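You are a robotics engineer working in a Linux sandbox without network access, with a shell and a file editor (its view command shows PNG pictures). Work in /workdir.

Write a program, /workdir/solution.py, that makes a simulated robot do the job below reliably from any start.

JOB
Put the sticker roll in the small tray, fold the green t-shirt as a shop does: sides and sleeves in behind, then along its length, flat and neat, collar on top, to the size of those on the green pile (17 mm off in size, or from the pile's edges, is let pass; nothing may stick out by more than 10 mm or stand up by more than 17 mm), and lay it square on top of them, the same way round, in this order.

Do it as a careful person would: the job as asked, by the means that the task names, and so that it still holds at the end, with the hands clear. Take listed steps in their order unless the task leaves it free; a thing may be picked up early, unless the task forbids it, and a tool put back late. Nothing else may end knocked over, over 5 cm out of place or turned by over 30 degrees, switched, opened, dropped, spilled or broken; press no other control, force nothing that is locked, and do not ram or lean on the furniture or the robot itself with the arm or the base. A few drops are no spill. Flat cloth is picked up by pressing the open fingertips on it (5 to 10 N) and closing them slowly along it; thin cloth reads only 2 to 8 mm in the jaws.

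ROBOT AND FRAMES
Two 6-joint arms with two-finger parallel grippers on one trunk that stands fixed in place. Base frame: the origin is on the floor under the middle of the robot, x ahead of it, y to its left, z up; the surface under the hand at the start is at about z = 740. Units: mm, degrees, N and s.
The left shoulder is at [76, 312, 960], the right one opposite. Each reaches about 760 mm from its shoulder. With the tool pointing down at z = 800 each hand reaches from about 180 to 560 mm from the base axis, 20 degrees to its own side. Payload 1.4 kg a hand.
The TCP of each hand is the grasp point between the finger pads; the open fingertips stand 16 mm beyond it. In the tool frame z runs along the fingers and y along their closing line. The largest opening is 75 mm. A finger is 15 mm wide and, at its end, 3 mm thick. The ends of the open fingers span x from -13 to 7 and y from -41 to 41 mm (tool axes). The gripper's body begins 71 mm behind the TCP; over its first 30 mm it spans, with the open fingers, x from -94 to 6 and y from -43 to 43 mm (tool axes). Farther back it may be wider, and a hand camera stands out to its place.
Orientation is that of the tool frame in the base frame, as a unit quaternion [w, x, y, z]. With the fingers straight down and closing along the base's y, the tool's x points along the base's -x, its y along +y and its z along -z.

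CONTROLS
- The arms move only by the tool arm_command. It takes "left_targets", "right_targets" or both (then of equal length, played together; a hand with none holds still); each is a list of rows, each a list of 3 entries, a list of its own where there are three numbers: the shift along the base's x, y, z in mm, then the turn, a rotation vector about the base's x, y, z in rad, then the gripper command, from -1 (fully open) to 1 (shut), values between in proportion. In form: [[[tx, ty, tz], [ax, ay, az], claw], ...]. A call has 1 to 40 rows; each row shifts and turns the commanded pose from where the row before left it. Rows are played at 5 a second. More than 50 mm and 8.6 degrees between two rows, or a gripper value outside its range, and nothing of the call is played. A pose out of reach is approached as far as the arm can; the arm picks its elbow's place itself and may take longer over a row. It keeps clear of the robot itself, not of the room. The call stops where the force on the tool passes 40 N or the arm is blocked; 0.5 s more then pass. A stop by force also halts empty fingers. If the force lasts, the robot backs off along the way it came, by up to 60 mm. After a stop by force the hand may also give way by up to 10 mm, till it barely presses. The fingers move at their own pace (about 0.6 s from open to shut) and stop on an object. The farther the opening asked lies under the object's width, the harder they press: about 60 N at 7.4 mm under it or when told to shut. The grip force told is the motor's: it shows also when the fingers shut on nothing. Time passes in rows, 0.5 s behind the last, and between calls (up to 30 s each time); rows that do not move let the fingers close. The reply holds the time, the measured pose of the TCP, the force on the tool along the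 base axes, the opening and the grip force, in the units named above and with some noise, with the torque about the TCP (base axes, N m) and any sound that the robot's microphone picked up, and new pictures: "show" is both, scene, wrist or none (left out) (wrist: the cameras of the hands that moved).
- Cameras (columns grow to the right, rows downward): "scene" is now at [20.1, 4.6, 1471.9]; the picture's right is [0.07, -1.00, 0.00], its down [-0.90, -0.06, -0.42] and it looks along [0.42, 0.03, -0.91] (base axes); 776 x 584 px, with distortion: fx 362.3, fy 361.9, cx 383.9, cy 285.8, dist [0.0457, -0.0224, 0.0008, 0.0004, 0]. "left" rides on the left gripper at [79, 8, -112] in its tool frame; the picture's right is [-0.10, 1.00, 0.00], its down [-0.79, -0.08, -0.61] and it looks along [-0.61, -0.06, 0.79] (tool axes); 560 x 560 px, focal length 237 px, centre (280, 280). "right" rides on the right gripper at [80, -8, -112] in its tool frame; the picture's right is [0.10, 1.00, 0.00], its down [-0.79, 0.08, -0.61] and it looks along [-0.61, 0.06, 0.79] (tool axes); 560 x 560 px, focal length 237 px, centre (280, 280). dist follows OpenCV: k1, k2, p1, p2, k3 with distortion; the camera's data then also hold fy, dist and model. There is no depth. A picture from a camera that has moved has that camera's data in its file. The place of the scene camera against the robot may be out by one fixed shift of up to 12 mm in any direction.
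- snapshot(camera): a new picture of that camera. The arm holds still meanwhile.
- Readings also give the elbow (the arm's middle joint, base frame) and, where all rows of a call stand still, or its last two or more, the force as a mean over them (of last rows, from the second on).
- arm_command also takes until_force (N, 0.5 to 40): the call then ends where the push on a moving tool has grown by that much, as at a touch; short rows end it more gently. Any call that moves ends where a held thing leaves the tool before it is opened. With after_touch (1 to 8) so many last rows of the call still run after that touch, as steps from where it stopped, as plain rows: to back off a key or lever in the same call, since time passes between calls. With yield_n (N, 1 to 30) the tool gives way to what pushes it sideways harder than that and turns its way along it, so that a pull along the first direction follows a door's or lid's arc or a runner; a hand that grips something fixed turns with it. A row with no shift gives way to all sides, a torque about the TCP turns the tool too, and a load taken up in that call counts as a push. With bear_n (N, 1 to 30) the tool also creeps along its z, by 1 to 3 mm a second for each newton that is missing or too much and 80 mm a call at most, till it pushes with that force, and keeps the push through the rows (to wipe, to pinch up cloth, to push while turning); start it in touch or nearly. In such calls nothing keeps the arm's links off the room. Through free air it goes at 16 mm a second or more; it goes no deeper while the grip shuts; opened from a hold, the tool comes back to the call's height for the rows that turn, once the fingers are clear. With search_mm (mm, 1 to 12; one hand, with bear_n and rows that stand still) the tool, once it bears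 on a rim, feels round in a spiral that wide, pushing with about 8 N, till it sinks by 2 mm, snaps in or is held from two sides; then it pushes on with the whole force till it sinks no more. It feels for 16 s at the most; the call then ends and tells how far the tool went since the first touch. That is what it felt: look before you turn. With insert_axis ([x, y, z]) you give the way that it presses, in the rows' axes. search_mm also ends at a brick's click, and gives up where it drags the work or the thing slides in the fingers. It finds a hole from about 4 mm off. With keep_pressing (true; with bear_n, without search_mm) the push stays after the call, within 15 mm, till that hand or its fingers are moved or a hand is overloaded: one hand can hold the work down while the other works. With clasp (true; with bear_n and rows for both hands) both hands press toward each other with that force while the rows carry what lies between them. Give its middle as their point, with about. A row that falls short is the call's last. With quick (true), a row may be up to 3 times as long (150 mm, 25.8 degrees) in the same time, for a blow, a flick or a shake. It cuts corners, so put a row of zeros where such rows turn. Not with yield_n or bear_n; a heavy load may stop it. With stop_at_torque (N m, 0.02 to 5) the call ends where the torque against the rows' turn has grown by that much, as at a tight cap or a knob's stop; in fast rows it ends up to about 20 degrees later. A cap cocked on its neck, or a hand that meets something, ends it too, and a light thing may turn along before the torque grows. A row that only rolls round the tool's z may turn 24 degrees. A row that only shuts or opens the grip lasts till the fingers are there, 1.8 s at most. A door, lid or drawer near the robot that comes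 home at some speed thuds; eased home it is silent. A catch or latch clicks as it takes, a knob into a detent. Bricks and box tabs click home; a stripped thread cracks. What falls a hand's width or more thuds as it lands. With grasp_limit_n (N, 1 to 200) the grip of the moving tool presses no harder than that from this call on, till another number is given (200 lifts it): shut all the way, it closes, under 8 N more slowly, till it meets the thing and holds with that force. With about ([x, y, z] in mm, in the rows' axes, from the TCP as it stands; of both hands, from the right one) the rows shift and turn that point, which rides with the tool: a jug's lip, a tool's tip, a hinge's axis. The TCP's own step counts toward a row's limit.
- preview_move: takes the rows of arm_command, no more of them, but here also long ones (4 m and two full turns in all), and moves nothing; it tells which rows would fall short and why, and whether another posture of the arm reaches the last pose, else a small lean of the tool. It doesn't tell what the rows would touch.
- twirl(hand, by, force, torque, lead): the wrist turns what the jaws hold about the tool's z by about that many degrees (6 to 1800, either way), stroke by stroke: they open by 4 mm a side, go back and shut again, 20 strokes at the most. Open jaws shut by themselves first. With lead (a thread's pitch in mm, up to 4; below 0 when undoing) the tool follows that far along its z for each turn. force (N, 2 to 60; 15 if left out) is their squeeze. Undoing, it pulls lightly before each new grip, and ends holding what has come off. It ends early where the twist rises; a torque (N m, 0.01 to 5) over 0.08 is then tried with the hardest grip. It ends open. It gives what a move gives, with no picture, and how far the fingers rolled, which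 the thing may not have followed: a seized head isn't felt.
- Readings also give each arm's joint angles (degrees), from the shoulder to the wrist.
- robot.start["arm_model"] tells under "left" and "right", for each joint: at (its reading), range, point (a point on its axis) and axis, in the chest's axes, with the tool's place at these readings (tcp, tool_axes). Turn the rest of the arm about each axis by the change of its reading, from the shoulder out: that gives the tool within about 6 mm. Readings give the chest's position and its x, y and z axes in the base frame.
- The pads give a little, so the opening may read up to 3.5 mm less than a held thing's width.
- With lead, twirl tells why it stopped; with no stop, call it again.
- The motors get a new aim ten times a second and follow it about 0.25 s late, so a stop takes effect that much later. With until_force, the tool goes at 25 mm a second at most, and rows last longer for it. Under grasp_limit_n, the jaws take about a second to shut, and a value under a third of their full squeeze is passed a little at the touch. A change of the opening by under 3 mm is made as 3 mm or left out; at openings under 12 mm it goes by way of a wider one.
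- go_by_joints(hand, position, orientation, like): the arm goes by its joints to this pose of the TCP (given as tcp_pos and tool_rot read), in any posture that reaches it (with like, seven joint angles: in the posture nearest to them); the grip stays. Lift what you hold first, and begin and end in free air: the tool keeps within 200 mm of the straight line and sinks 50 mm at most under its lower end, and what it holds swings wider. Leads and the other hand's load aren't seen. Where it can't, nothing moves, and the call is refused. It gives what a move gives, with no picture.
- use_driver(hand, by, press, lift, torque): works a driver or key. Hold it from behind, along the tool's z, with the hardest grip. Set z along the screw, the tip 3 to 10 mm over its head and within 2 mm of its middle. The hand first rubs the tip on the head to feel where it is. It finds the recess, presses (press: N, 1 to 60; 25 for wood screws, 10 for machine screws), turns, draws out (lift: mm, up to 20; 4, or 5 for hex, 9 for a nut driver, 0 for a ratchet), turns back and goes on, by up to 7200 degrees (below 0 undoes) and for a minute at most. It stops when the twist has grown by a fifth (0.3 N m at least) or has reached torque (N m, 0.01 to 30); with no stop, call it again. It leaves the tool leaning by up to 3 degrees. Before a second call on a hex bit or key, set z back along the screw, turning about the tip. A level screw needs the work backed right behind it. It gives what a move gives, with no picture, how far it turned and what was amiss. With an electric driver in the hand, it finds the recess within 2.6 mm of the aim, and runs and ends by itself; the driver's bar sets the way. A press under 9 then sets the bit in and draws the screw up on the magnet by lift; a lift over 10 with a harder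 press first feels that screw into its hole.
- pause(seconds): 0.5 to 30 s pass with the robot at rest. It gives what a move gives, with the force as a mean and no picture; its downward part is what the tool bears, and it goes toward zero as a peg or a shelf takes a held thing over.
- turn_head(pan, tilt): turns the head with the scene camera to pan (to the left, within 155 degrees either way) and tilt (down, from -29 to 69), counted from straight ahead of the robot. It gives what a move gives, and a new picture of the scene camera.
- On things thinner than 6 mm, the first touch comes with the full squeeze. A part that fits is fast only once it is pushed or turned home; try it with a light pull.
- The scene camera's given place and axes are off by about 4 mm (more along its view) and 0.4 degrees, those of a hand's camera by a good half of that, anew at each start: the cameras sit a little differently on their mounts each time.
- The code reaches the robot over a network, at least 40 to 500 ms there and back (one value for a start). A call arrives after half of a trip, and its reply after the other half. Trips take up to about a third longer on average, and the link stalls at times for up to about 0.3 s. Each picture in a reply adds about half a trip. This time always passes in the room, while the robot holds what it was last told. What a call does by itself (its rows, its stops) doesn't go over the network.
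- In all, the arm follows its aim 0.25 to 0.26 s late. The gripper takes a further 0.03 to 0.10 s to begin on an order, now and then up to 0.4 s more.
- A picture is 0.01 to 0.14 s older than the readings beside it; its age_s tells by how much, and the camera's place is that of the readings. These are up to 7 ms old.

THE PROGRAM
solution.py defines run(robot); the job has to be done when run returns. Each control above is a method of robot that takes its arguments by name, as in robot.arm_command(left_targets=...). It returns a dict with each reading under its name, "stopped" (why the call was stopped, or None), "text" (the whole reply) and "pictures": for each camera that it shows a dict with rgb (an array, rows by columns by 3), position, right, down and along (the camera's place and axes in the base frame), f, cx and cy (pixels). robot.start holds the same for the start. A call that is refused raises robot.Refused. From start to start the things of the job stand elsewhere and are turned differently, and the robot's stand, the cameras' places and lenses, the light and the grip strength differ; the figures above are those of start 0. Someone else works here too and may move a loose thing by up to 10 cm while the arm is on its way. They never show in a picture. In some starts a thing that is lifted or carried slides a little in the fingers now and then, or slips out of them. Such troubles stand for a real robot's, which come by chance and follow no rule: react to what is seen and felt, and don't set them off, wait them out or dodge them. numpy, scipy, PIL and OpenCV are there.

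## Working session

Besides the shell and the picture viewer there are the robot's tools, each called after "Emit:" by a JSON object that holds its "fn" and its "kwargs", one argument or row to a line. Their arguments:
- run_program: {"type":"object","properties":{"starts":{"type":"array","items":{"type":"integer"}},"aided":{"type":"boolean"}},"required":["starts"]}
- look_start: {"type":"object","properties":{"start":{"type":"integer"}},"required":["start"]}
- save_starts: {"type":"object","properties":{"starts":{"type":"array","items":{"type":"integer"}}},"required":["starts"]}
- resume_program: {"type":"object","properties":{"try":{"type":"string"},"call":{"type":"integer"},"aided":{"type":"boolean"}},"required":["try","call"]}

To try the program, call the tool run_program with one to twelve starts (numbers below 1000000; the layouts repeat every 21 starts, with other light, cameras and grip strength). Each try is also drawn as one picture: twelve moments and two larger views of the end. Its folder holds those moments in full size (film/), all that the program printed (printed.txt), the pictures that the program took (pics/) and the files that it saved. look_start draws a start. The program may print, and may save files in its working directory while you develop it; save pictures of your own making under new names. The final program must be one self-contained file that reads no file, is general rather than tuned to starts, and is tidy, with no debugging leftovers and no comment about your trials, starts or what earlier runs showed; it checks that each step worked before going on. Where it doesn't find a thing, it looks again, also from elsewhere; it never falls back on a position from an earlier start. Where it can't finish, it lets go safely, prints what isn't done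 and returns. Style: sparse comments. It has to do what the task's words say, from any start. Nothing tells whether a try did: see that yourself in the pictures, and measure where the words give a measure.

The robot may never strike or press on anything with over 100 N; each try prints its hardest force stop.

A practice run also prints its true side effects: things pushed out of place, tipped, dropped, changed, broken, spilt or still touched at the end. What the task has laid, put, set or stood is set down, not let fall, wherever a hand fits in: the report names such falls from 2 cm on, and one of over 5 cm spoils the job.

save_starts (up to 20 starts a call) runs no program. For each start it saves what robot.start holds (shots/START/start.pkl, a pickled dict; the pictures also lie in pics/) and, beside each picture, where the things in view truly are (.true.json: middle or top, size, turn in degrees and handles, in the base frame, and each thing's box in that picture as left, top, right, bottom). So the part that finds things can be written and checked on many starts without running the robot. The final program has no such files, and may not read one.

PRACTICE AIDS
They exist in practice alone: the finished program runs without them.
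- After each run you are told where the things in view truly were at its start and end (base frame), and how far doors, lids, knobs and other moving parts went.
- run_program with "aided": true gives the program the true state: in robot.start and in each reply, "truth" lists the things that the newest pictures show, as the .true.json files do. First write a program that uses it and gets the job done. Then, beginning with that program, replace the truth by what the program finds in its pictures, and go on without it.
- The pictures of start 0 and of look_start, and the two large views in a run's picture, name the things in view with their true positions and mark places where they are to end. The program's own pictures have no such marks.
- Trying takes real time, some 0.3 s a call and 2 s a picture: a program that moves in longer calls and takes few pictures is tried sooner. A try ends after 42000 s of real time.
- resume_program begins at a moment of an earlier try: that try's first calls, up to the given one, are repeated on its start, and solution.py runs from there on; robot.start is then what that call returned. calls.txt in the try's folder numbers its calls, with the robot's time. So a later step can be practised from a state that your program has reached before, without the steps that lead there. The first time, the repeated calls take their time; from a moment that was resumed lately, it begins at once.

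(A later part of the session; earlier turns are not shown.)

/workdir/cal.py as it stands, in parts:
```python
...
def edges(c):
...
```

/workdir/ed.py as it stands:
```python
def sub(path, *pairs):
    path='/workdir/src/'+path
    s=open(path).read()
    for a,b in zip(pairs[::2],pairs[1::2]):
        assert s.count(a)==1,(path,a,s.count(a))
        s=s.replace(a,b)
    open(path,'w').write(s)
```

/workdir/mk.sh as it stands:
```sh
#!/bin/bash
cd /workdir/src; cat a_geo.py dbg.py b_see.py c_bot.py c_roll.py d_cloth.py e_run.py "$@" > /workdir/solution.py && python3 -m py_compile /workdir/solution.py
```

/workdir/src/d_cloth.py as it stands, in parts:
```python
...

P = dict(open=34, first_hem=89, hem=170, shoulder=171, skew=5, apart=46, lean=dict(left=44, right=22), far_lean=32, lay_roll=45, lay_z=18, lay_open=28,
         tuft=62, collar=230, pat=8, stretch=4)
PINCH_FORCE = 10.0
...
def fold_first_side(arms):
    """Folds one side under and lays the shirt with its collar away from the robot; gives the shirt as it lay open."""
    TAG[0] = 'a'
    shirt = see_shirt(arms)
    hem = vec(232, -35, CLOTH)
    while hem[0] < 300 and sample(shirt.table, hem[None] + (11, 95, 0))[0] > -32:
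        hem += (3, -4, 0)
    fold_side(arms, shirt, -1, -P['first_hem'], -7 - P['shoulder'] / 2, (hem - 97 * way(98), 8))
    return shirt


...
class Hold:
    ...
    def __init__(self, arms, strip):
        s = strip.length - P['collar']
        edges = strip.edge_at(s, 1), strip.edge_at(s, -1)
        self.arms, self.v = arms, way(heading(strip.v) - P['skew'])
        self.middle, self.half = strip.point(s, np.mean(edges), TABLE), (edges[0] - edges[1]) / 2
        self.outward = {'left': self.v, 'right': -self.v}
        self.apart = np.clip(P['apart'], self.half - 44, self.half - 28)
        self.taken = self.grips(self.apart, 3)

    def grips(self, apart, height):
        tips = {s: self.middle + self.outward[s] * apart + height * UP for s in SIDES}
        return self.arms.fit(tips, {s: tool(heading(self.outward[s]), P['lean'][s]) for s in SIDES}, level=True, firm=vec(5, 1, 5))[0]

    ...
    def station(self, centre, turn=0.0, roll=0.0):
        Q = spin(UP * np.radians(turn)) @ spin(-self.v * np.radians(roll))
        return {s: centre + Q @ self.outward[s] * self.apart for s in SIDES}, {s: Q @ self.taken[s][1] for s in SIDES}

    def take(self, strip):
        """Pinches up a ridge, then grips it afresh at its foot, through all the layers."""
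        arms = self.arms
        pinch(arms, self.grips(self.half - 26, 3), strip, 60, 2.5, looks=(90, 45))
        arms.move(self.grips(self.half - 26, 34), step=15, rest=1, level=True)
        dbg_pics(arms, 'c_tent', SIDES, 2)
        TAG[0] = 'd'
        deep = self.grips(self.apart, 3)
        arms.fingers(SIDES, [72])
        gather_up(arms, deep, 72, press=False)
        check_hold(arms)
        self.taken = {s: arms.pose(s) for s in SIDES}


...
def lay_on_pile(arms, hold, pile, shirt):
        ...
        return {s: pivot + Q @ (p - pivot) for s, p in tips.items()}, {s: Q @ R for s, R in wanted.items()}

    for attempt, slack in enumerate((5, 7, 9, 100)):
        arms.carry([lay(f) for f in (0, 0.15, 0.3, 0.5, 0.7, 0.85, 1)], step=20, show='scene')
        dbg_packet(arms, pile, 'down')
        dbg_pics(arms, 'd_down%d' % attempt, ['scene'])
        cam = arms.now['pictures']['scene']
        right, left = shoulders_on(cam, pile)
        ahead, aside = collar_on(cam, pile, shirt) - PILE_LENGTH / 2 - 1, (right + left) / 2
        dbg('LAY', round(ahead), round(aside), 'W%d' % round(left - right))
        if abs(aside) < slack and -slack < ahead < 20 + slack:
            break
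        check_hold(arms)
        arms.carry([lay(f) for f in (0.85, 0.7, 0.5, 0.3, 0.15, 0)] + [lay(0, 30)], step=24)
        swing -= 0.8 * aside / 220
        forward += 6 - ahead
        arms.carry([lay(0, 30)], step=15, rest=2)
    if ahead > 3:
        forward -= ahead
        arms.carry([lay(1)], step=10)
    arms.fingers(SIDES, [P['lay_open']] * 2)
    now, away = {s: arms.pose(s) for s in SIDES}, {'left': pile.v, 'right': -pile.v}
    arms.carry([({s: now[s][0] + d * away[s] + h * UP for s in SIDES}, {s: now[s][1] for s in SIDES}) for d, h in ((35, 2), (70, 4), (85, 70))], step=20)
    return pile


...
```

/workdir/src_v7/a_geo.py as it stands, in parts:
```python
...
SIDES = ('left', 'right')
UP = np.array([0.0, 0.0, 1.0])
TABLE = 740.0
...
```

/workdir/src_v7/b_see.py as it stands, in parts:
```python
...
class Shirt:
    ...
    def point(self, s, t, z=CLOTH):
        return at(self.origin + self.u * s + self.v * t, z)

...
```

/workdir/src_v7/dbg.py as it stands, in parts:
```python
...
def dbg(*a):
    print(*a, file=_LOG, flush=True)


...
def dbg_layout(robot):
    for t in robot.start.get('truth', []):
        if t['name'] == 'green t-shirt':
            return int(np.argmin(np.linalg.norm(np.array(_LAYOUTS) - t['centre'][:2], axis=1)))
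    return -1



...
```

```bash
cd /workdir && python3 - <<'E'
from ed import sub
sub('d_cloth.py',
"""strip.point(s, np.mean(edges), TABLE), (edges[0] - edges[1]) / 2""","""strip.point(s, np.mean(edges), TABLE), (edges[0] - edges[1]) / 2""",
"""        self.apart = np.clip(P['apart'], self.half - 44, self.half - 28)
        self.taken = self.grips(self.apart, 3)""","""        self.apart = dict(left=P['apart'] - P['bias'], right=P['apart'] + P['bias'])
        self.rim = {s: self.half - P['rim'] for s in SIDES}
        self.taken = self.grips(self.apart, 3)""",
"""self.outward[s] * apart + height""","""self.outward[s] * apart[s] + height""",
"""self.outward[s] * self.apart for""","""self.outward[s] * self.apart[s] for""",
"""self.grips(self.half - 26, 3)""","""self.grips(self.rim, 3)""",
"""self.grips(self.half - 26, 34)""","""self.grips(self.rim, P['tent'])""",
"""stretch=4)""","""stretch=4, bias=0, rim=26, tent=34, first_top=92)""",
"""-7 - P['shoulder'] / 2""","""-P['first_top']""")
E
cat > src/x1.py <<'E'


def dbg_setup(robot):
    import os
    P.update(eval(os.environ.get('PV', '{}')))
E
./mk.sh x1.py; for pv in "dict(apart=46)" "dict(apart=36,lean=dict(left=44,right=32))" "dict(apart=36,lean=dict(left=50,right=26))" "dict(apart=46,bias=10)"; do echo "== $pv"; for k in 0 3 6 7; do PV="$pv" python3 fake.py $k | sed -n '/^FRAME/,/^END/p' | grep -E "lack|off" | awk -v k=$k '{print k, $0}' | sort -u | cut -c1-150 | head -5; done; done
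```

```text
== dict(apart=46)
0     off {'l': [0, 0, 0], 'r': [-3, -1, 2]} [[344, -221, 800], [352, -312, 800]]
0     off {'l': [0, 0, 0], 'r': [-3, -2, 1]} [[348, -223, 800], [353, -315, 800]]
0     off {'l': [0, 0, 0], 'r': [-4, 0, 3]} [[336, -221, 800], [343, -313, 800]]
0     off {'l': [0, 0, 0], 'r': [1, 5, 4]} [[334, -186, 802], [345, -348, 802]]
0     off {'l': [0, 0, 0], 'r': [3, 11, 10]} [[332, -136, 870], [347, -398, 870]]
3     off {'l': [0, 0, 0], 'r': [-3, -1, 2]} [[344, -213, 800], [354, -305, 800]]
3     off {'l': [0, 0, 0], 'r': [-3, -2, 1]} [[348, -216, 800], [355, -308, 800]]
3     off {'l': [0, 0, 0], 'r': [-4, 0, 3]} [[335, -214, 800], [345, -306, 800]]
3     off {'l': [0, 0, 0], 'r': [1, 5, 4]} [[332, -179, 802], [348, -341, 802]]
3     off {'l': [0, 0, 0], 'r': [3, 11, 10]} [[329, -130, 870], [352, -391, 870]]
6     off {'l': [0, -1, 0], 'r': [1, 1, 3]} [[354, -223, 800], [367, -314, 800]]
6     off {'l': [0, -2, 0], 'r': [0, 2, 4]} [[345, -225, 800], [359, -316, 800]]
6     off {'l': [0, 0, 0], 'r': [2, 4, 4]} [[341, -190, 802], [362, -350, 802]]
6     off {'l': [0, 0, 0], 'r': [3, 8, 7]} [[337, -155, 804], [366, -385, 804]]
6     off {'l': [0, 0, 0], 'r': [4, 10, 9]} [[336, -140, 870], [368, -400, 870]]
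7     off {'l': [0, -1, 0], 'r': [1, 1, 3]} [[474, -168, 894], [509, -253, 894]]
7     off {'l': [0, -1, 0], 'r': [2, 2, 4]} [[448, -185, 867], [480, -271, 867]]
7     off {'l': [0, -2, 0], 'r': [2, 2, 4]} [[448, -185, 867], [480, -271, 867]]
7     off {'l': [0, -2, 0], 'r': [2, 2, 5]} [[442, -181, 867], [477, -266, 867]]
7     off {'l': [0, -2, 0], 'r': [2, 3, 6]} [[415, -197, 840], [447, -283, 840]]
== dict(apart=36,lean=dict(left=44,right=32))
0     off {'l': [-3, -2, 1], 'r': [0, 0, 0]} [[522, -225, 964], [525, -297, 964]]
0     off {'l': [0, -1, 0], 'r': [-1, 1, 3]} [[349, -233, 800], [352, -305, 800]]
0     off {'l': [0, -2, 0], 'r': [-2, 2, 6]} [[337, -231, 800], [342, -303, 800]]
0     off {'l': [0, -2, 0], 'r': [0, 2, 4]} [[345, -231, 800], [351, -302, 800]]
0     off {'l': [0, 0, 0], 'r': [2, 5, 4]} [[335, -196, 802], [344, -338, 802]]
3     off {'l': [0, -1, 0], 'r': [0, 1, 3]} [[349, -226, 800], [354, -298, 800]]
3     off {'l': [0, -2, 0], 'r': [-1, 2, 6]} [[336, -224, 800], [344, -296, 800]]
3     off {'l': [0, -2, 0], 'r': [0, 2, 4]} [[345, -223, 800], [353, -295, 800]]
3     off {'l': [0, 0, 0], 'r': [2, 5, 4]} [[334, -189, 802], [347, -331, 802]]
3     off {'l': [0, 0, 0], 'r': [4, 9, 8]} [[330, -50, 870], [351, -471, 870]]
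6     off {'l': [-2, -3, 0], 'r': [-1, 0, 0]} [[531, -216, 958], [539, -288, 958]]
6     off {'l': [-3, -3, 0], 'r': [0, 0, 0]} [[531, -216, 964], [539, -288, 964]]
6     off {'l': [0, -1, 0], 'r': [1, 1, 3]} [[385, -233, 820], [393, -304, 820]]
6     off {'l': [0, -2, 0], 'r': [2, 2, 4]} [[381, -229, 820], [391, -301, 820]]
6     off {'l': [0, -3, 0], 'r': [2, 2, 4]} [[359, -236, 800], [367, -307, 800]]
7     off {'l': [0, -1, 0], 'r': [2, 1, 3]} [[508, -173, 914], [533, -241, 914]]
7     off {'l': [0, -1, 0], 'r': [2, 1, 3]} [[525, -157, 934], [553, -224, 934]]
7     off {'l': [0, -1, 0], 'r': [2, 1, 3]} [[525, -157, 964], [553, -224, 964]]
7     off {'l': [0, -2, 0], 'r': [3, 2, 4]} [[484, -182, 894], [509, -250, 894]]
7     off {'l': [0, -2, 0], 'r': [3, 2, 5]} [[484, -182, 894], [509, -250, 894]]
== dict(apart=36,lean=dict(left=50,right=26))
0     off {'l': [-3, -2, 0], 'r': [0, 0, 0]} [[522, -225, 964], [525, -297, 964]]
0     off {'l': [0, -1, 0], 'r': [-1, 1, 3]} [[349, -233, 800], [352, -305, 800]]
0     off {'l': [0, -1, 0], 'r': [-1, 2, 4]} [[345, -231, 800], [351, -302, 800]]
0     off {'l': [0, -1, 0], 'r': [-2, 2, 6]} [[337, -231, 800], [342, -303, 800]]
0     off {'l': [0, 0, 0], 'r': [2, 5, 4]} [[335, -196, 802], [344, -338, 802]]
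3     off {'l': [0, -1, 0], 'r': [-1, 1, 3]} [[349, -226, 800], [354, -298, 800]]
3     off {'l': [0, -1, 0], 'r': [0, 2, 4]} [[345, -223, 800], [353, -295, 800]]
3     off {'l': [0, -2, 0], 'r': [-2, 2, 6]} [[336, -224, 800], [344, -296, 800]]
3     off {'l': [0, 0, 0], 'r': [2, 5, 4]} [[334, -189, 802], [347, -331, 802]]
3     off {'l': [0, 0, 0], 'r': [4, 9, 8]} [[330, -50, 870], [351, -471, 870]]
6     off {'l': [0, -2, 0], 'r': [2, 2, 4]} [[359, -236, 800], [367, -307, 800]]
6     off {'l': [0, -2, 0], 'r': [2, 2, 4]} [[381, -229, 820], [391, -301, 820]]
6     off {'l': [0, -3, 0], 'r': [3, 3, 5]} [[355, -233, 800], [366, -304, 800]]
6     off {'l': [0, -4, 0], 'r': [3, 4, 6]} [[347, -234, 800], [357, -306, 800]]
6     off {'l': [0, 0, 0], 'r': [2, 4, 4]} [[343, -200, 802], [361, -340, 802]]
7     off {'l': [0, -1, 0], 'r': [2, 1, 3]} [[508, -173, 914], [533, -241, 914]]
7     off {'l': [0, -1, 0], 'r': [2, 1, 3]} [[525, -157, 934], [553, -224, 934]]
7     off {'l': [0, -1, 0], 'r': [2, 1, 3]} [[525, -157, 964], [553, -224, 964]]
7     off {'l': [0, -2, 0], 'r': [2, 2, 4]} [[484, -182, 894], [509, -250, 894]]
7     off {'l': [0, -2, 0], 'r': [2, 2, 4]} [[501, -167, 914], [529, -234, 914]]
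== dict(apart=46,bias=10)
0     off {'l': [-3, -3, 0], 'r': [-1, 0, 0]} [[522, -225, 958], [526, -317, 958]]
0     off {'l': [-4, -3, 1], 'r': [0, 0, 0]} [[522, -225, 964], [526, -317, 964]]
0     off {'l': [0, 0, 0], 'r': [-2, 1, 3]} [[345, -231, 800], [353, -322, 800]]
0     off {'l': [0, 0, 0], 'r': [-3, 0, 2]} [[349, -233, 800], [353, -325, 800]]
0     off {'l': [0, 0, 0], 'r': [-4, 1, 5]} [[337, -231, 800], [344, -323, 800]]
3     off {'l': [0, -1, 0], 'r': [-2, 1, 3]} [[345, -223, 800], [355, -315, 800]]
3     off {'l': [0, 0, 0], 'r': [-3, 1, 4]} [[336, -224, 800], [346, -316, 800]]
3     off {'l': [0, 0, 0], 'r': [1, 5, 4]} [[334, -189, 802], [349, -351, 802]]
3     off {'l': [0, 0, 0], 'r': [3, 9, 8]} [[331, -155, 804], [352, -386, 804]]
3     off {'l': [0, 0, 0], 'r': [4, 10, 9]} [[330, -140, 870], [353, -401, 870]]
6     off {'l': [-3, -4, 0], 'r': [-1, 0, 0]} [[531, -216, 958], [541, -308, 958]]
6     off {'l': [-4, -4, 1], 'r': [0, 0, 0]} [[531, -216, 964], [541, -308, 964]]
6     off {'l': [0, -1, 0], 'r': [1, 2, 3]} [[359, -236, 800], [369, -327, 800]]
6     off {'l': [0, -2, 0], 'r': [2, 2, 4]} [[355, -233, 800], [368, -324, 800]]
6     off {'l': [0, -3, 0], 'r': [1, 3, 5]} [[347, -234, 800], [360, -325, 800]]
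7     off {'l': [0, -1, 0], 'r': [1, 1, 3]} [[484, -182, 894], [515, -269, 894]]
7     off {'l': [0, -1, 0], 'r': [1, 1, 3]} [[501, -167, 914], [536, -252, 914]]
7     off {'l': [0, -1, 0], 'r': [2, 1, 3]} [[484, -182, 894], [515, -269, 894]]
7     off {'l': [0, -2, 0], 'r': [2, 2, 4]} [[477, -177, 894], [512, -262, 894]]
7     off {'l': [0, -2, 0], 'r': [2, 2, 5]} [[451, -194, 867], [483, -281, 867]]
```

```bash
cd /workdir && python3 - <<'E'
from ed import sub
sub('d_cloth.py',
"""now[s][0] + d * away[s] + h * UP for s in SIDES}, {s: now[s][1] for s in SIDES}) for d, h in ((35, 2), (70, 4), (85, 70))]""",
"""now[s][0] + (d - hold.apart[s]) * away[s] + h * UP for s in SIDES}, {s: now[s][1] for s in SIDES}) for d, h in ((80, 2), (116, 4), (131, 70))]""",
"""(right + left) / 2
""","""(right + left) / 2 + 3
""",
"open=34, first_hem=89, hem=170, shoulder=171, skew=5","open=40, first_hem=90, hem=173, shoulder=175, skew=7")
E
cat > src/x1.py <<'E'


def dbg_setup(robot):
    global stow_roll
    k = dbg_layout(robot)
    i = [1, 3, 4, 6, 7, 8, 9, 10, 13, 16, 17, 18].index(k)
    V = [dict(apart=36, lean=dict(left=44, right=32)), dict(apart=42, bias=7, lean=dict(left=44, right=27)), dict(apart=36, lean=dict(left=44, right=32), tent=46, rim=34)][i % 3]
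    P.update(V)
    dbg('PARAM', k, {a: b for a, b in V.items() if a != 'lean'})
    stow_roll = dbg_no_roll
E
./mk.sh x1.py && for k in 1 3 4; do python3 fake.py $k | grep -E "lack|Error|BACK|Stopped" | cut -c1-200; done
```

```text
   !! row lack (np.float64(3.4), 20, 2)
   !! row lack (np.float64(3.4), 20, 7)
   !! row lack (np.float64(2.5), 0, 3)
   !! row lack (np.float64(8.3), 31, 2)
   !! row lack (np.float64(8.3), 31, 7)
   !! row lack (np.float64(2.8), 31, 0)
   !! row lack (np.float64(2.2), 31, 1)
   !! row lack (np.float64(4.9), 31, 2)
   !! row lack (np.float64(4.9), 31, 7)
   !! row lack (np.float64(1.5), 31, 0)
BACK 8 -90 7 171 216
BACK 0 0 7 171 216
   !! row lack (np.float64(3.4), 20, 2)
   !! row lack (np.float64(3.4), 20, 7)
   !! row lack (np.float64(2.5), 0, 3)
   !! row lack (np.float64(8.2), 31, 2)
   !! row lack (np.float64(8.2), 31, 7)
   !! row lack (np.float64(2.7), 31, 0)
   !! row lack (np.float64(1.8), 31, 2)
   !! row lack (np.float64(1.8), 31, 7)
BACK 0 0 4 172 216
   !! row lack (np.float64(3.4), 20, 2)
   !! row lack (np.float64(3.4), 20, 7)
   !! row lack (np.float64(2.5), 0, 3)
   !! row lack (np.float64(8.5), 31, 2)
   !! row lack (np.float64(8.5), 31, 7)
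   !! row lack (np.float64(2.9), 31, 0)
   !! row lack (np.float64(0.2), 31, 1)
   !! row lack (np.float64(2.8), 31, 2)
   !! row lack (np.float64(2.8), 31, 7)
BACK 0 0 13 172 215
```

```bash
cd /workdir && python3 fake.py 1 | grep -A1 -E "row lack" | cut -c1-170 | sed -n 1,40p
```

```text
   !! row lack (np.float64(3.4), 20, 2)
 t48.8 w2 n3 R [244, 38, 719] F[2, 0, 0] w40.0 L [596, 123, 687] F[0, 0, -1] w40.0 [('r', -171, -13, -2), ('l', -173, 24, 4)]  
   !! row lack (np.float64(3.4), 20, 7)
 t51.2 w2 n8 R [247, 20, 719] F[2, 0, 0] w4.0 L [599, 105, 687] F[0, 0, -1] w4.0 [('r', -171, -13, -2), ('l', -173, 24, 4)]  
--
   !! row lack (np.float64(2.5), 0, 3)
 t52.8 w2 n4 R [250, 20, 762] F[2, 0, 0] w4.0 L [631, 85, 762] F[0, 0, -1] w4.0 [('r', -170, -12, 0), ('l', -171, 31, 0)]  
--
   !! row lack (np.float64(8.3), 31, 2)
 t102.2 w4 n3 L [426, 71, 708] F[0, 0, -1] w60.0 R [430, -77, 712] F[2, 0, 0] w60.0 [('l', 96, 40, -4), ('r', -91, 27, 4)]  
   !! row lack (np.float64(8.3), 31, 7)
 t104.6 w4 n8 L [426, 71, 708] F[0, 0, -1] w4.0 R [430, -77, 712] F[2, 0, 0] w4.0 [('l', 96, 40, -4), ('r', -91, 27, 4)]  
--
   !! row lack (np.float64(2.8), 31, 0)
 t106.2 w4 n4 L [447, 56, 762] F[0, 0, -1] w4.0 R [449, -66, 762] F[2, 0, 0] w4.0 [('l', 91, 44, 0), ('r', -89, 30, 0)]  
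--
   !! row lack (np.float64(2.2), 31, 1)
 t110.8 w4 n2 L [447, 31, 740] F[0, 0, -1] w72.0 R [448, -41, 740] F[2, 0, 0] w72.0 [('l', 91, 48, 0), ('r', -89, 32, 0)]  
   !! row lack (np.float64(4.9), 31, 2)
 t112.2 w4 n3 L [443, 33, 734] F[0, 0, -1] w72.0 R [445, -43, 734] F[2, 0, 0] w72.0 [('l', 92, 47, -1), ('r', -90, 31, 1)]  
   !! row lack (np.float64(4.9), 31, 7)
 t114.6 w4 n8 L [443, 33, 734] F[0, 0, -1] w4.0 R [445, -43, 734] F[2, 0, 0] w4.0 [('l', 92, 47, -1), ('r', -90, 31, 1)]  
--
   !! row lack (np.float64(1.5), 31, 0)
 t116.2 w4 n4 L [447, 31, 762] F[0, 0, -1] w4.0 R [448, -41, 762] F[2, 0, 0] w4.0 [('l', 91, 48, 0), ('r', -89, 32, 0)]  
```

Emit:
{"fn": "run_program", "kwargs": {
  "starts": [1,3,4,6,7,8,9,10,13,16,17,18],
  "aided": true
}}

```text
start 1: the program ran to its end; ended at 231 s after 170 calls; force stops 0; side effects: none; picture: runs/031_start1/film.png
truly, at the start (base frame, mm): sticker roll middle [339.0, 261.0, 754.0], turned 170.0 degrees; prize dish top [627.0, -376.0, 744.0], turned -180.0 degrees; green t-shirt middle [427.0, -12.0, 742.0], its own corners (two of the hem, then the upper outer ends) [[577.0, 231.0, 742.0], [245.0, 208.0, 742.0], [184.0, -144.0, 743.0], [687.0, -109.0, 743.0]], the middle of its top edge [442.0, -214.0, 742.0], 100% lying open; folded green t-shirt middle [424.0, -375.0, 771.0], turned -83.0 degrees; folded green t-shirt middle [424.0, -367.0, 750.0], turned -86.0 degrees; small tray middle [627.0, -376.0, 751.0], turned -180.0 degrees
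truly, at the end (base frame, mm): sticker roll middle [339.0, 261.0, 754.0], turned 170.0 degrees; prize dish top [627.0, -376.0, 744.0], turned -180.0 degrees; green t-shirt middle [413.0, -362.0, 795.0], its own corners (two of the hem, then the upper outer ends) [[513.0, -328.0, 787.0], [490.0, -383.0, 794.0], [458.0, -298.0, 798.0], [460.0, -403.0, 812.0]], the middle of its top edge [511.0, -352.0, 785.0], 26% lying open; folded green t-shirt middle [417.0, -367.0, 771.0], turned -85.0 degrees; folded green t-shirt middle [420.0, -361.0, 750.0], turned -85.0 degrees

start 3: the program ran to its end; ended at 196 s after 143 calls; force stops 0; side effects: none; picture: runs/031_start3/film.png
truly, at the start (base frame, mm): sticker roll middle [402.0, 421.0, 754.0], turned 55.0 degrees; prize dish top [621.0, -303.0, 744.0], turned 170.0 degrees; green t-shirt middle [415.0, 85.0, 742.0], its own corners (two of the hem, then the upper outer ends) [[553.0, 335.0, 742.0], [222.0, 295.0, 742.0], [178.0, -59.0, 743.0], [679.0, 1.0, 743.0]], the middle of its top edge [439.0, -116.0, 742.0], 100% lying open; folded green t-shirt middle [406.0, -259.0, 771.0], turned -86.0 degrees; folded green t-shirt middle [405.0, -256.0, 750.0], turned -89.0 degrees; small tray middle [621.0, -303.0, 751.0], turned 170.0 degrees
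truly, at the end (base frame, mm): sticker roll middle [402.0, 421.0, 754.0], turned 55.0 degrees; prize dish top [621.0, -303.0, 744.0], turned 170.0 degrees; green t-shirt middle [400.0, -252.0, 792.0], its own corners (two of the hem, then the upper outer ends) [[493.0, -214.0, 789.0], [495.0, -294.0, 787.0], [481.0, -252.0, 795.0], [466.0, -254.0, 803.0]], the middle of its top edge [502.0, -246.0, 784.0], 30% lying open; folded green t-shirt middle [402.0, -254.0, 771.0], turned -89.0 degrees; folded green t-shirt middle [401.0, -253.0, 750.0], turned -91.0 degrees

start 4: the program ran to its end; ended at 187 s after 145 calls; force stops 0; side effects: none; picture: runs/031_start4/film.png
truly, at the start (base frame, mm): sticker roll middle [425.0, 365.0, 754.0], turned 29.0 degrees; prize dish top [601.0, -327.0, 744.0], turned 173.0 degrees; green t-shirt middle [439.0, 47.0, 742.0], its own corners (two of the hem, then the upper outer ends) [[610.0, 276.0, 742.0], [277.0, 282.0, 742.0], [185.0, -63.0, 743.0], [690.0, -72.0, 743.0]], the middle of its top edge [436.0, -156.0, 742.0], 100% lying open; folded green t-shirt middle [386.0, -316.0, 771.0], turned -77.0 degrees; folded green t-shirt middle [384.0, -309.0, 750.0], turned -80.0 degrees; small tray middle [601.0, -327.0, 751.0], turned 173.0 degrees
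truly, at the end (base frame, mm): sticker roll middle [425.0, 365.0, 754.0], turned 29.0 degrees; prize dish top [601.0, -327.0, 744.0], turned 173.0 degrees; green t-shirt middle [368.0, -316.0, 794.0], its own corners (two of the hem, then the upper outer ends) [[459.0, -255.0, 785.0], [452.0, -342.0, 786.0], [416.0, -254.0, 796.0], [430.0, -357.0, 799.0]], the middle of its top edge [479.0, -298.0, 783.0], 28% lying open; folded green t-shirt middle [380.0, -309.0, 771.0], turned -81.0 degrees; folded green t-shirt middle [380.0, -301.0, 750.0], turned -83.0 degrees

start 6: the program ran to its end; ended at 221 s after 162 calls; force stops 0; side effects: none; picture: runs/031_start6/film.png
truly, at the start (base frame, mm): sticker roll middle [437.0, 368.0, 754.0], turned -34.0 degrees; prize dish top [658.0, -340.0, 744.0], turned -178.0 degrees; green t-shirt middle [444.0, 15.0, 742.0], its own corners (two of the hem, then the upper outer ends) [[584.0, 264.0, 742.0], [253.0, 228.0, 742.0], [206.0, -126.0, 743.0], [707.0, -71.0, 743.0]], the middle of its top edge [466.0, -186.0, 742.0], 100% lying open; folded green t-shirt middle [451.0, -349.0, 771.0], turned -84.0 degrees; folded green t-shirt middle [451.0, -344.0, 750.0], turned -86.0 degrees
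truly, at the end (base frame, mm): sticker roll middle [437.0, 368.0, 754.0], turned -34.0 degrees; prize dish top [658.0, -340.0, 744.0], turned -178.0 degrees; green t-shirt middle [432.0, -344.0, 795.0], its own corners (two of the hem, then the upper outer ends) [[520.0, -286.0, 786.0], [532.0, -370.0, 788.0], [483.0, -323.0, 794.0], [478.0, -393.0, 797.0]], the middle of its top edge [540.0, -332.0, 783.0], 26% lying open; folded green t-shirt middle [438.0, -346.0, 771.0], turned -87.0 degrees; folded green t-shirt middle [443.0, -347.0, 750.0], turned -86.0 degrees

start 7: the program ran to its end; ended at 194 s after 143 calls; force stops 0; side effects: none; picture: runs/031_start7/film.png
truly, at the start (base frame, mm): sticker roll middle [441.0, 458.0, 754.0], turned 69.0 degrees; prize dish top [636.0, -193.0, 744.0], turned -175.0 degrees; green t-shirt middle [416.0, 119.0, 742.0], its own corners (two of the hem, then the upper outer ends) [[547.0, 372.0, 742.0], [217.0, 324.0, 742.0], [183.0, -31.0, 743.0], [682.0, 42.0, 743.0]], the middle of its top edge [445.0, -82.0, 742.0], 100% lying open; folded green t-shirt middle [423.0, -240.0, 771.0], turned -70.0 degrees; folded green t-shirt middle [421.0, -232.0, 750.0], turned -72.0 degrees; small tray middle [636.0, -193.0, 751.0], turned -175.0 degrees
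truly, at the end (base frame, mm): sticker roll middle [441.0, 458.0, 754.0], turned 69.0 degrees; prize dish top [636.0, -193.0, 744.0], turned -175.0 degrees; green t-shirt middle [399.0, -227.0, 794.0], its own corners (two of the hem, then the upper outer ends) [[470.0, -180.0, 789.0], [503.0, -248.0, 786.0], [435.0, -169.0, 793.0], [453.0, -273.0, 803.0]], the middle of its top edge [504.0, -210.0, 783.0], 26% lying open; folded green t-shirt middle [405.0, -226.0, 771.0], turned -79.0 degrees; folded green t-shirt middle [407.0, -220.0, 750.0], turned -80.0 degrees

start 8: the program ran to its end; ended at 208 s after 164 calls; force stops 0; side effects: none; picture: runs/031_start8/film.png
truly, at the start (base frame, mm): sticker roll middle [394.0, 363.0, 754.0], turned -121.0 degrees; prize dish top [657.0, -303.0, 744.0], turned -180.0 degrees; green t-shirt middle [455.0, 59.0, 742.0], its own corners (two of the hem, then the upper outer ends) [[603.0, 303.0, 742.0], [271.0, 277.0, 742.0], [212.0, -75.0, 743.0], [715.0, -36.0, 743.0]], the middle of its top edge [470.0, -143.0, 742.0], 100% lying open; folded green t-shirt middle [450.0, -291.0, 771.0], turned -91.0 degrees; folded green t-shirt middle [448.0, -290.0, 750.0], turned -94.0 degrees; small tray middle [657.0, -303.0, 751.0], turned -180.0 degrees
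truly, at the end (base frame, mm): sticker roll middle [394.0, 363.0, 754.0], turned -121.0 degrees; prize dish top [657.0, -303.0, 744.0], turned -180.0 degrees; green t-shirt middle [443.0, -292.0, 794.0], its own corners (two of the hem, then the upper outer ends) [[551.0, -260.0, 790.0], [531.0, -312.0, 785.0], [489.0, -223.0, 793.0], [473.0, -349.0, 798.0]], the middle of its top edge [551.0, -290.0, 783.0], 25% lying open; folded green t-shirt middle [444.0, -291.0, 771.0], turned -90.0 degrees; folded green t-shirt middle [443.0, -290.0, 750.0], turned -91.0 degrees

start 9: the program ran to its end; ended at 254 s after 164 calls; force stops 0; side effects: none; picture: runs/031_start9/film.png
truly, at the start (base frame, mm): sticker roll middle [525.0, 240.0, 754.0], turned -62.0 degrees; prize dish top [646.0, -423.0, 744.0], turned -176.0 degrees; green t-shirt middle [422.0, -74.0, 742.0], its own corners (two of the hem, then the upper outer ends) [[554.0, 179.0, 742.0], [224.0, 132.0, 742.0], [188.0, -223.0, 743.0], [688.0, -152.0, 743.0]], the middle of its top edge [450.0, -275.0, 742.0], 100% lying open; folded green t-shirt middle [437.0, -443.0, 771.0], turned -81.0 degrees; folded green t-shirt middle [437.0, -437.0, 750.0], turned -84.0 degrees; footstool leg middle [567.0, 572.0, 619.0], turned -176.0 degrees; small tray middle [646.0, -423.0, 751.0], turned -176.0 degrees
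truly, at the end (base frame, mm): sticker roll middle [525.0, 240.0, 754.0], turned -62.0 degrees; prize dish top [646.0, -423.0, 744.0], turned -176.0 degrees; green t-shirt middle [408.0, -435.0, 792.0], its own corners (two of the hem, then the upper outer ends) [[481.0, -418.0, 790.0], [482.0, -502.0, 792.0], [480.0, -422.0, 792.0], [476.0, -470.0, 793.0]], the middle of its top edge [521.0, -444.0, 783.0], 31% lying open; folded green t-shirt middle [418.0, -443.0, 771.0], turned -91.0 degrees; folded green t-shirt middle [417.0, -445.0, 750.0], turned -91.0 degrees

start 10: the program ran to its end; ended at 219 s after 170 calls; force stops 0; side effects: none; picture: runs/031_start10/film.png
truly, at the start (base frame, mm): sticker roll middle [374.0, 333.0, 754.0], turned -78.0 degrees; prize dish top [632.0, -282.0, 744.0], turned -170.0 degrees; green t-shirt middle [417.0, 49.0, 742.0], its own corners (two of the hem, then the upper outer ends) [[546.0, 304.0, 742.0], [217.0, 252.0, 742.0], [186.0, -104.0, 743.0], [685.0, -25.0, 743.0]], the middle of its top edge [449.0, -151.0, 742.0], 100% lying open; folded green t-shirt middle [428.0, -297.0, 771.0], turned -84.0 degrees; folded green t-shirt middle [426.0, -295.0, 750.0], turned -87.0 degrees; small tray middle [632.0, -282.0, 751.0], turned -170.0 degrees
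truly, at the end (base frame, mm): sticker roll middle [374.0, 333.0, 754.0], turned -78.0 degrees; prize dish top [632.0, -282.0, 744.0], turned -170.0 degrees; green t-shirt middle [419.0, -299.0, 793.0], its own corners (two of the hem, then the upper outer ends) [[494.0, -244.0, 787.0], [516.0, -341.0, 786.0], [485.0, -266.0, 796.0], [484.0, -319.0, 801.0]], the middle of its top edge [523.0, -269.0, 783.0], 29% lying open; folded green t-shirt middle [425.0, -299.0, 771.0], turned -84.0 degrees; folded green t-shirt middle [427.0, -295.0, 750.0], turned -84.0 degrees

start 13: the program ran to its end; ended at 248 s after 168 calls; force stops 0; side effects: none; picture: runs/031_start13/film.png
truly, at the start (base frame, mm): sticker roll middle [349.0, 299.0, 754.0], turned -109.0 degrees; green t-shirt middle [421.0, 31.0, 742.0], its own corners (two of the hem, then the upper outer ends) [[559.0, 281.0, 742.0], [228.0, 241.0, 742.0], [184.0, -113.0, 743.0], [686.0, -53.0, 743.0]], the middle of its top edge [446.0, -171.0, 742.0], 100% lying open; folded green t-shirt middle [437.0, -323.0, 771.0], turned -86.0 degrees; folded green t-shirt middle [435.0, -319.0, 750.0], turned -89.0 degrees; small tray middle [639.0, -322.0, 751.0], turned -177.0 degrees
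truly, at the end (base frame, mm): sticker roll middle [349.0, 299.0, 754.0], turned -109.0 degrees; prize dish top [639.0, -322.0, 744.0], turned -177.0 degrees; green t-shirt middle [434.0, -315.0, 793.0], its own corners (two of the hem, then the upper outer ends) [[525.0, -273.0, 788.0], [533.0, -334.0, 786.0], [471.0, -248.0, 793.0], [503.0, -335.0, 798.0]], the middle of its top edge [525.0, -300.0, 783.0], 26% lying open; folded green t-shirt middle [431.0, -318.0, 771.0], turned -86.0 degrees; folded green t-shirt middle [433.0, -320.0, 750.0], turned -87.0 degrees

start 16: the program ran to its end; ended at 260 s after 168 calls; force stops 0; side effects: none; picture: runs/031_start16/film.png
truly, at the start (base frame, mm): sticker roll middle [454.0, 321.0, 754.0], turned 3.0 degrees; prize dish top [642.0, -269.0, 744.0], turned -175.0 degrees; green t-shirt middle [419.0, 39.0, 742.0], its own corners (two of the hem, then the upper outer ends) [[548.0, 294.0, 742.0], [219.0, 243.0, 742.0], [186.0, -112.0, 743.0], [685.0, -36.0, 743.0]], the middle of its top edge [449.0, -161.0, 742.0], 100% lying open; folded green t-shirt middle [430.0, -314.0, 771.0], turned -75.0 degrees; folded green t-shirt middle [429.0, -305.0, 750.0], turned -78.0 degrees; small tray middle [642.0, -269.0, 751.0], turned -175.0 degrees
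truly, at the end (base frame, mm): sticker roll middle [454.0, 321.0, 754.0], turned 3.0 degrees; prize dish top [642.0, -269.0, 744.0], turned -175.0 degrees; green t-shirt middle [424.0, -314.0, 794.0], its own corners (two of the hem, then the upper outer ends) [[518.0, -282.0, 784.0], [515.0, -341.0, 786.0], [479.0, -257.0, 797.0], [487.0, -349.0, 804.0]], the middle of its top edge [521.0, -290.0, 783.0], 26% lying open; folded green t-shirt middle [421.0, -313.0, 771.0], turned -84.0 degrees; folded green t-shirt middle [425.0, -312.0, 750.0], turned -82.0 degrees

start 17: the program ran to its end; ended at 220 s after 155 calls; force stops 0; side effects: none; picture: runs/031_start17/film.png
truly, at the start (base frame, mm): sticker roll middle [498.0, 348.0, 754.0], turned -116.0 degrees; prize dish top [597.0, -317.0, 744.0], turned 174.0 degrees; green t-shirt middle [438.0, 66.0, 742.0], its own corners (two of the hem, then the upper outer ends) [[613.0, 291.0, 742.0], [280.0, 304.0, 742.0], [181.0, -39.0, 743.0], [685.0, -59.0, 743.0]], the middle of its top edge [430.0, -137.0, 742.0], 100% lying open; folded green t-shirt middle [383.0, -299.0, 771.0], turned -109.0 degrees; folded green t-shirt middle [382.0, -298.0, 750.0], turned -112.0 degrees; small tray middle [597.0, -317.0, 751.0], turned 174.0 degrees
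truly, at the end (base frame, mm): sticker roll middle [498.0, 348.0, 754.0], turned -116.0 degrees; prize dish top [597.0, -317.0, 744.0], turned 174.0 degrees; green t-shirt middle [378.0, -276.0, 793.0], its own corners (two of the hem, then the upper outer ends) [[472.0, -308.0, 788.0], [458.0, -347.0, 786.0], [438.0, -215.0, 784.0], [394.0, -346.0, 795.0]], the middle of its top edge [486.0, -301.0, 790.0], 27% lying open; folded green t-shirt middle [390.0, -278.0, 771.0], turned -108.0 degrees; folded green t-shirt middle [388.0, -281.0, 750.0], turned -108.0 degrees

start 18: the program ran to its end; ended at 212 s after 170 calls; force stops 0; side effects: none; picture: runs/031_start18/film.png
truly, at the start (base frame, mm): sticker roll middle [405.0, 351.0, 754.0], turned -90.0 degrees; prize dish top [640.0, -318.0, 744.0], turned -174.0 degrees; green t-shirt middle [412.0, 42.0, 742.0], its own corners (two of the hem, then the upper outer ends) [[540.0, 297.0, 742.0], [211.0, 245.0, 742.0], [181.0, -111.0, 743.0], [679.0, -32.0, 743.0]], the middle of its top edge [444.0, -158.0, 742.0], 100% lying open; folded green t-shirt middle [433.0, -318.0, 771.0], turned -79.0 degrees; folded green t-shirt middle [433.0, -311.0, 750.0], turned -81.0 degrees
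truly, at the end (base frame, mm): sticker roll middle [405.0, 351.0, 754.0], turned -90.0 degrees; prize dish top [640.0, -318.0, 744.0], turned -174.0 degrees; green t-shirt middle [418.0, -315.0, 795.0], its own corners (two of the hem, then the upper outer ends) [[504.0, -301.0, 798.0], [508.0, -343.0, 788.0], [459.0, -257.0, 803.0], [472.0, -352.0, 801.0]], the middle of its top edge [528.0, -310.0, 783.0], 27% lying open; folded green t-shirt middle [427.0, -317.0, 771.0], turned -84.0 degrees; folded green t-shirt middle [428.0, -314.0, 750.0], turned -85.0 degrees
```

```bash
cd /workdir && python3 sum.py 031 f | cut -c1-330; python3 t46.py 031; python3 pk.py 031 end_f 797
```

```text
1 apart 36 a 3.3/3.7 b 3.3/3.7 w[172,168,165,167,175] sp-7 own[24,-24,51,-58] 
  c 7.4/6.3 d 7.4/7.0 LAY 3 6 W189 LAY 8 4 W197 
   f top819 [[-99,-78],[-95,89],[92,-87],[92,100]] W187 hem[30,-22] sl[65,-40] n[94,6]
3 apart 42 bias 7 a 3.7/3.4 b 3.7/4.0 w[175,176,179,180,186] sp1 own[32,-29,50,-40] 
  c 7.4/5.6 d 6.8/7.8 LAY -2 8 W222 LAY 8 6 W228 
   f top811 [[-100,-94],[-101,96],[77,-118],[85,108]] W226 hem[38,-42] sl[1,-1] n[100,6]
4 apart 36 tent 46 rim 34 a 4.3/2.7 b 3.5/3.5 w[174,168,167,161,168] sp1 own[24,-33,49,-44] 
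  c 5.5/6.2 d 6.2/7.4 LAY 12 -8 W193 LAY 7 -5 W190 
   f top812 [[-117,-89],[-112,73],[87,-104],[92,94]] W198 hem[41,-44] sl[49,-55] n[100,-5]
6 apart 36 a 3.9/3.5 b 3.5/3.9 w[173,166,165,166,172] sp-4 own[30,-21,69,-53] 
  c 6.3/6.5 d 7.0/6.8 LAY 3 -3 W176 
   f top816 [[-102,-83],[-107,78],[96,-89],[84,101]] W190 hem[55,-30] sl[20,-50] n[102,8]
7 apart 42 bias 7 a 3.7/3.2 b 3.6/3.6 w[177,167,162,158,159] sp-9 own[36,-22,70,-58] 
  c 5.8/6.6 d 7.0/6.8 LAY 7 -10 W169 LAY 6 0 W180 
   f top814 [[-100,-79],[-109,75],[97,-91],[90,90]] W181 hem[33,-40] sl[50,-55] n[100,-3]
8 apart 36 tent 46 rim 34 a 3.1/3.8 b 3.5/3.8 w[170,167,166,163,167] sp2 own[27,-46,75,-59] 
  c 6.3/5.9 d 7.0/7.0 LAY 3 0 W169 
   f top813 [[-94,-87],[-91,85],[104,-89],[101,83]] W172 hem[31,-22] sl[68,-59] n[107,1]
9 apart 36 a 3.9/3.5 b 3.9/3.9 w[179,181,178,176,173] sp3 own[13,-50,32,-55] 
  c 6.2/6.2 d 6.6/6.6 LAY 4 4 W215 
   f top812 [[-114,-80],[-109,101],[72,-110],[99,108]] W218 hem[26,-58] sl[22,-25] n[103,0]
10 apart 42 bias 7 a 4.1/3.5 b 3.8/3.8 w[176,174,175,176,178] sp6 own[30,-35,52,-57] 
  c 6.5/5.1 d 7.0/7.0 LAY 5 8 W213 LAY 7 5 W214 
   f top813 [[-98,-94],[-109,82],[88,-105],[82,113]] W218 hem[49,-50] sl[27,-26] n[101,20]
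13 apart 36 tent 46 rim 34 a 4.1/3.7 b 3.7/3.7 w[174,174,172,170,174] sp-8 own[28,-40,70,-50] 
  c 6.2/6.9 d 6.9/7.4 LAY -6 4 W170 LAY 9 6 W183 
   f top821 [[-93,-89],[-95,86],[101,-85],[93,97]] W182 hem[37,-25] sl[66,-23] n[95,9]
16 apart 36 a 4.0/3.6 b 3.6/3.6 w[174,171,168,169,173] sp-6 own[27,-33,58,-59] 
  c 6.5/6.8 d 7.2/7.2 LAY -4 -12 W175 LAY 6 0 W177 
   f top823 [[-99,-82],[-94,78],[95,-93],[94,87]] W180 hem[21,-38] sl[49,-43] n[101,12]
17 apart 42 bias 7 a 3.4/2.9 b 3.4/3.6 w[176,168,164,161,166] sp2 own[32,-21,80,-61] 
  c 6.1/7.2 d 7.3/7.0 LAY 10 8 W188 LAY 6 -2 W193 
   f top808 [[-114,-81],[-107,79],[95,-83],[88,91]] W174 hem[-3,-45] sl[75,-63] n[98,8]
18 apart 36 tent 46 rim 34 a 3.2/3.2 b 3.2/3.5 w[172,169,169,169,172] sp-2 own[20,-21,58,-46] 
  c 7.3/6.5 d 7.0/7.0 LAY 2 -6 W193 LAY 6 0 W189 
   f top815 [[-114,-75],[-103,88],[80,-100],[95,91]] W191 hem[8,-34] sl[56,-40] n[100,-4]
-14 031/13 174 160 e [-84,86] [-82,92] sl [(90,70),(70,-50)] hang [(61,-23),(48,-15)] down [(68,59),(35,-40)] ['6.2 6.9','6.9 7.4']
-13 031/8 167 154 e [-79,84] [-79,88] sl [(81,75),(91,-59)] hang [(65,-13),(85,-14)] down [(59,67),(77,-57)] ['6.3 5.9','7.0 7.0']
-10 031/16 173 163 e [-88,81] [-90,83] sl [(80,58),(85,-59)] hang [(47,-29),(57,-29)] down [(38,42),(51,-60)] ['6.5 6.8','7.2 7.2']
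-1 031/17 166 165 e [-80,81] [-81,85] sl [(80,80),(91,-61)] hang [(68,-2),(76,-6)] down [(72,81),(76,-55)] ['6.1 7.2','7.3 7.0']
2 031/1 175 177 e [-82,85] [-86,89] sl [(86,51),(87,-58)] hang [(68,-22),(67,-15)] down [(52,56),(57,-48)] ['7.4 6.3','7.4 7.0']
3 031/6 172 175 e [-85,81] [-87,85] sl [(81,69),(85,-53)] hang [(48,-55),(69,-25)] down [(57,25),(67,-46)] ['6.3 6.5','7.0 6.8']
9 031/18 172 181 e [-86,83] [-88,84] sl [(89,58),(80,-46)] hang [(69,-21),(69,-23)] down [(64,59),(70,-42)] ['7.3 6.5','7.0 7.0']
10 031/7 159 169 e [-83,75] [-83,76] sl [(90,70),(90,-58)] hang [(62,-24),(79,-15)] down [(66,58),(76,-55)] ['5.8 6.6','7.0 6.8']
19 031/4 168 187 e [-78,83] [-77,91] sl [(70,49),(80,-44)] hang [(65,-18),(70,-20)] down [(54,40),(70,-57)] ['5.5 6.2','6.2 7.4']
33 031/10 178 211 e [-88,88] [-86,92] sl [(81,52),(87,-57)] hang [(48,-34),(57,-20)] down [(40,30),(49,-27)] ['6.5 5.1','7.0 7.0']
37 031/3 186 223 e [-89,91] [-94,92] sl [(75,50),(82,-40)] hang [(27,-37),(47,-24)] down [(21,6),(36,-4)] ['7.4 5.6','6.8 7.8']
43 031/9 173 216 e [-88,88] [-83,90] sl [(80,32),(73,-55)] hang [(54,-28),(55,-21)] down [(50,12),(52,-34)] ['6.2 6.2','6.6 6.6']
```

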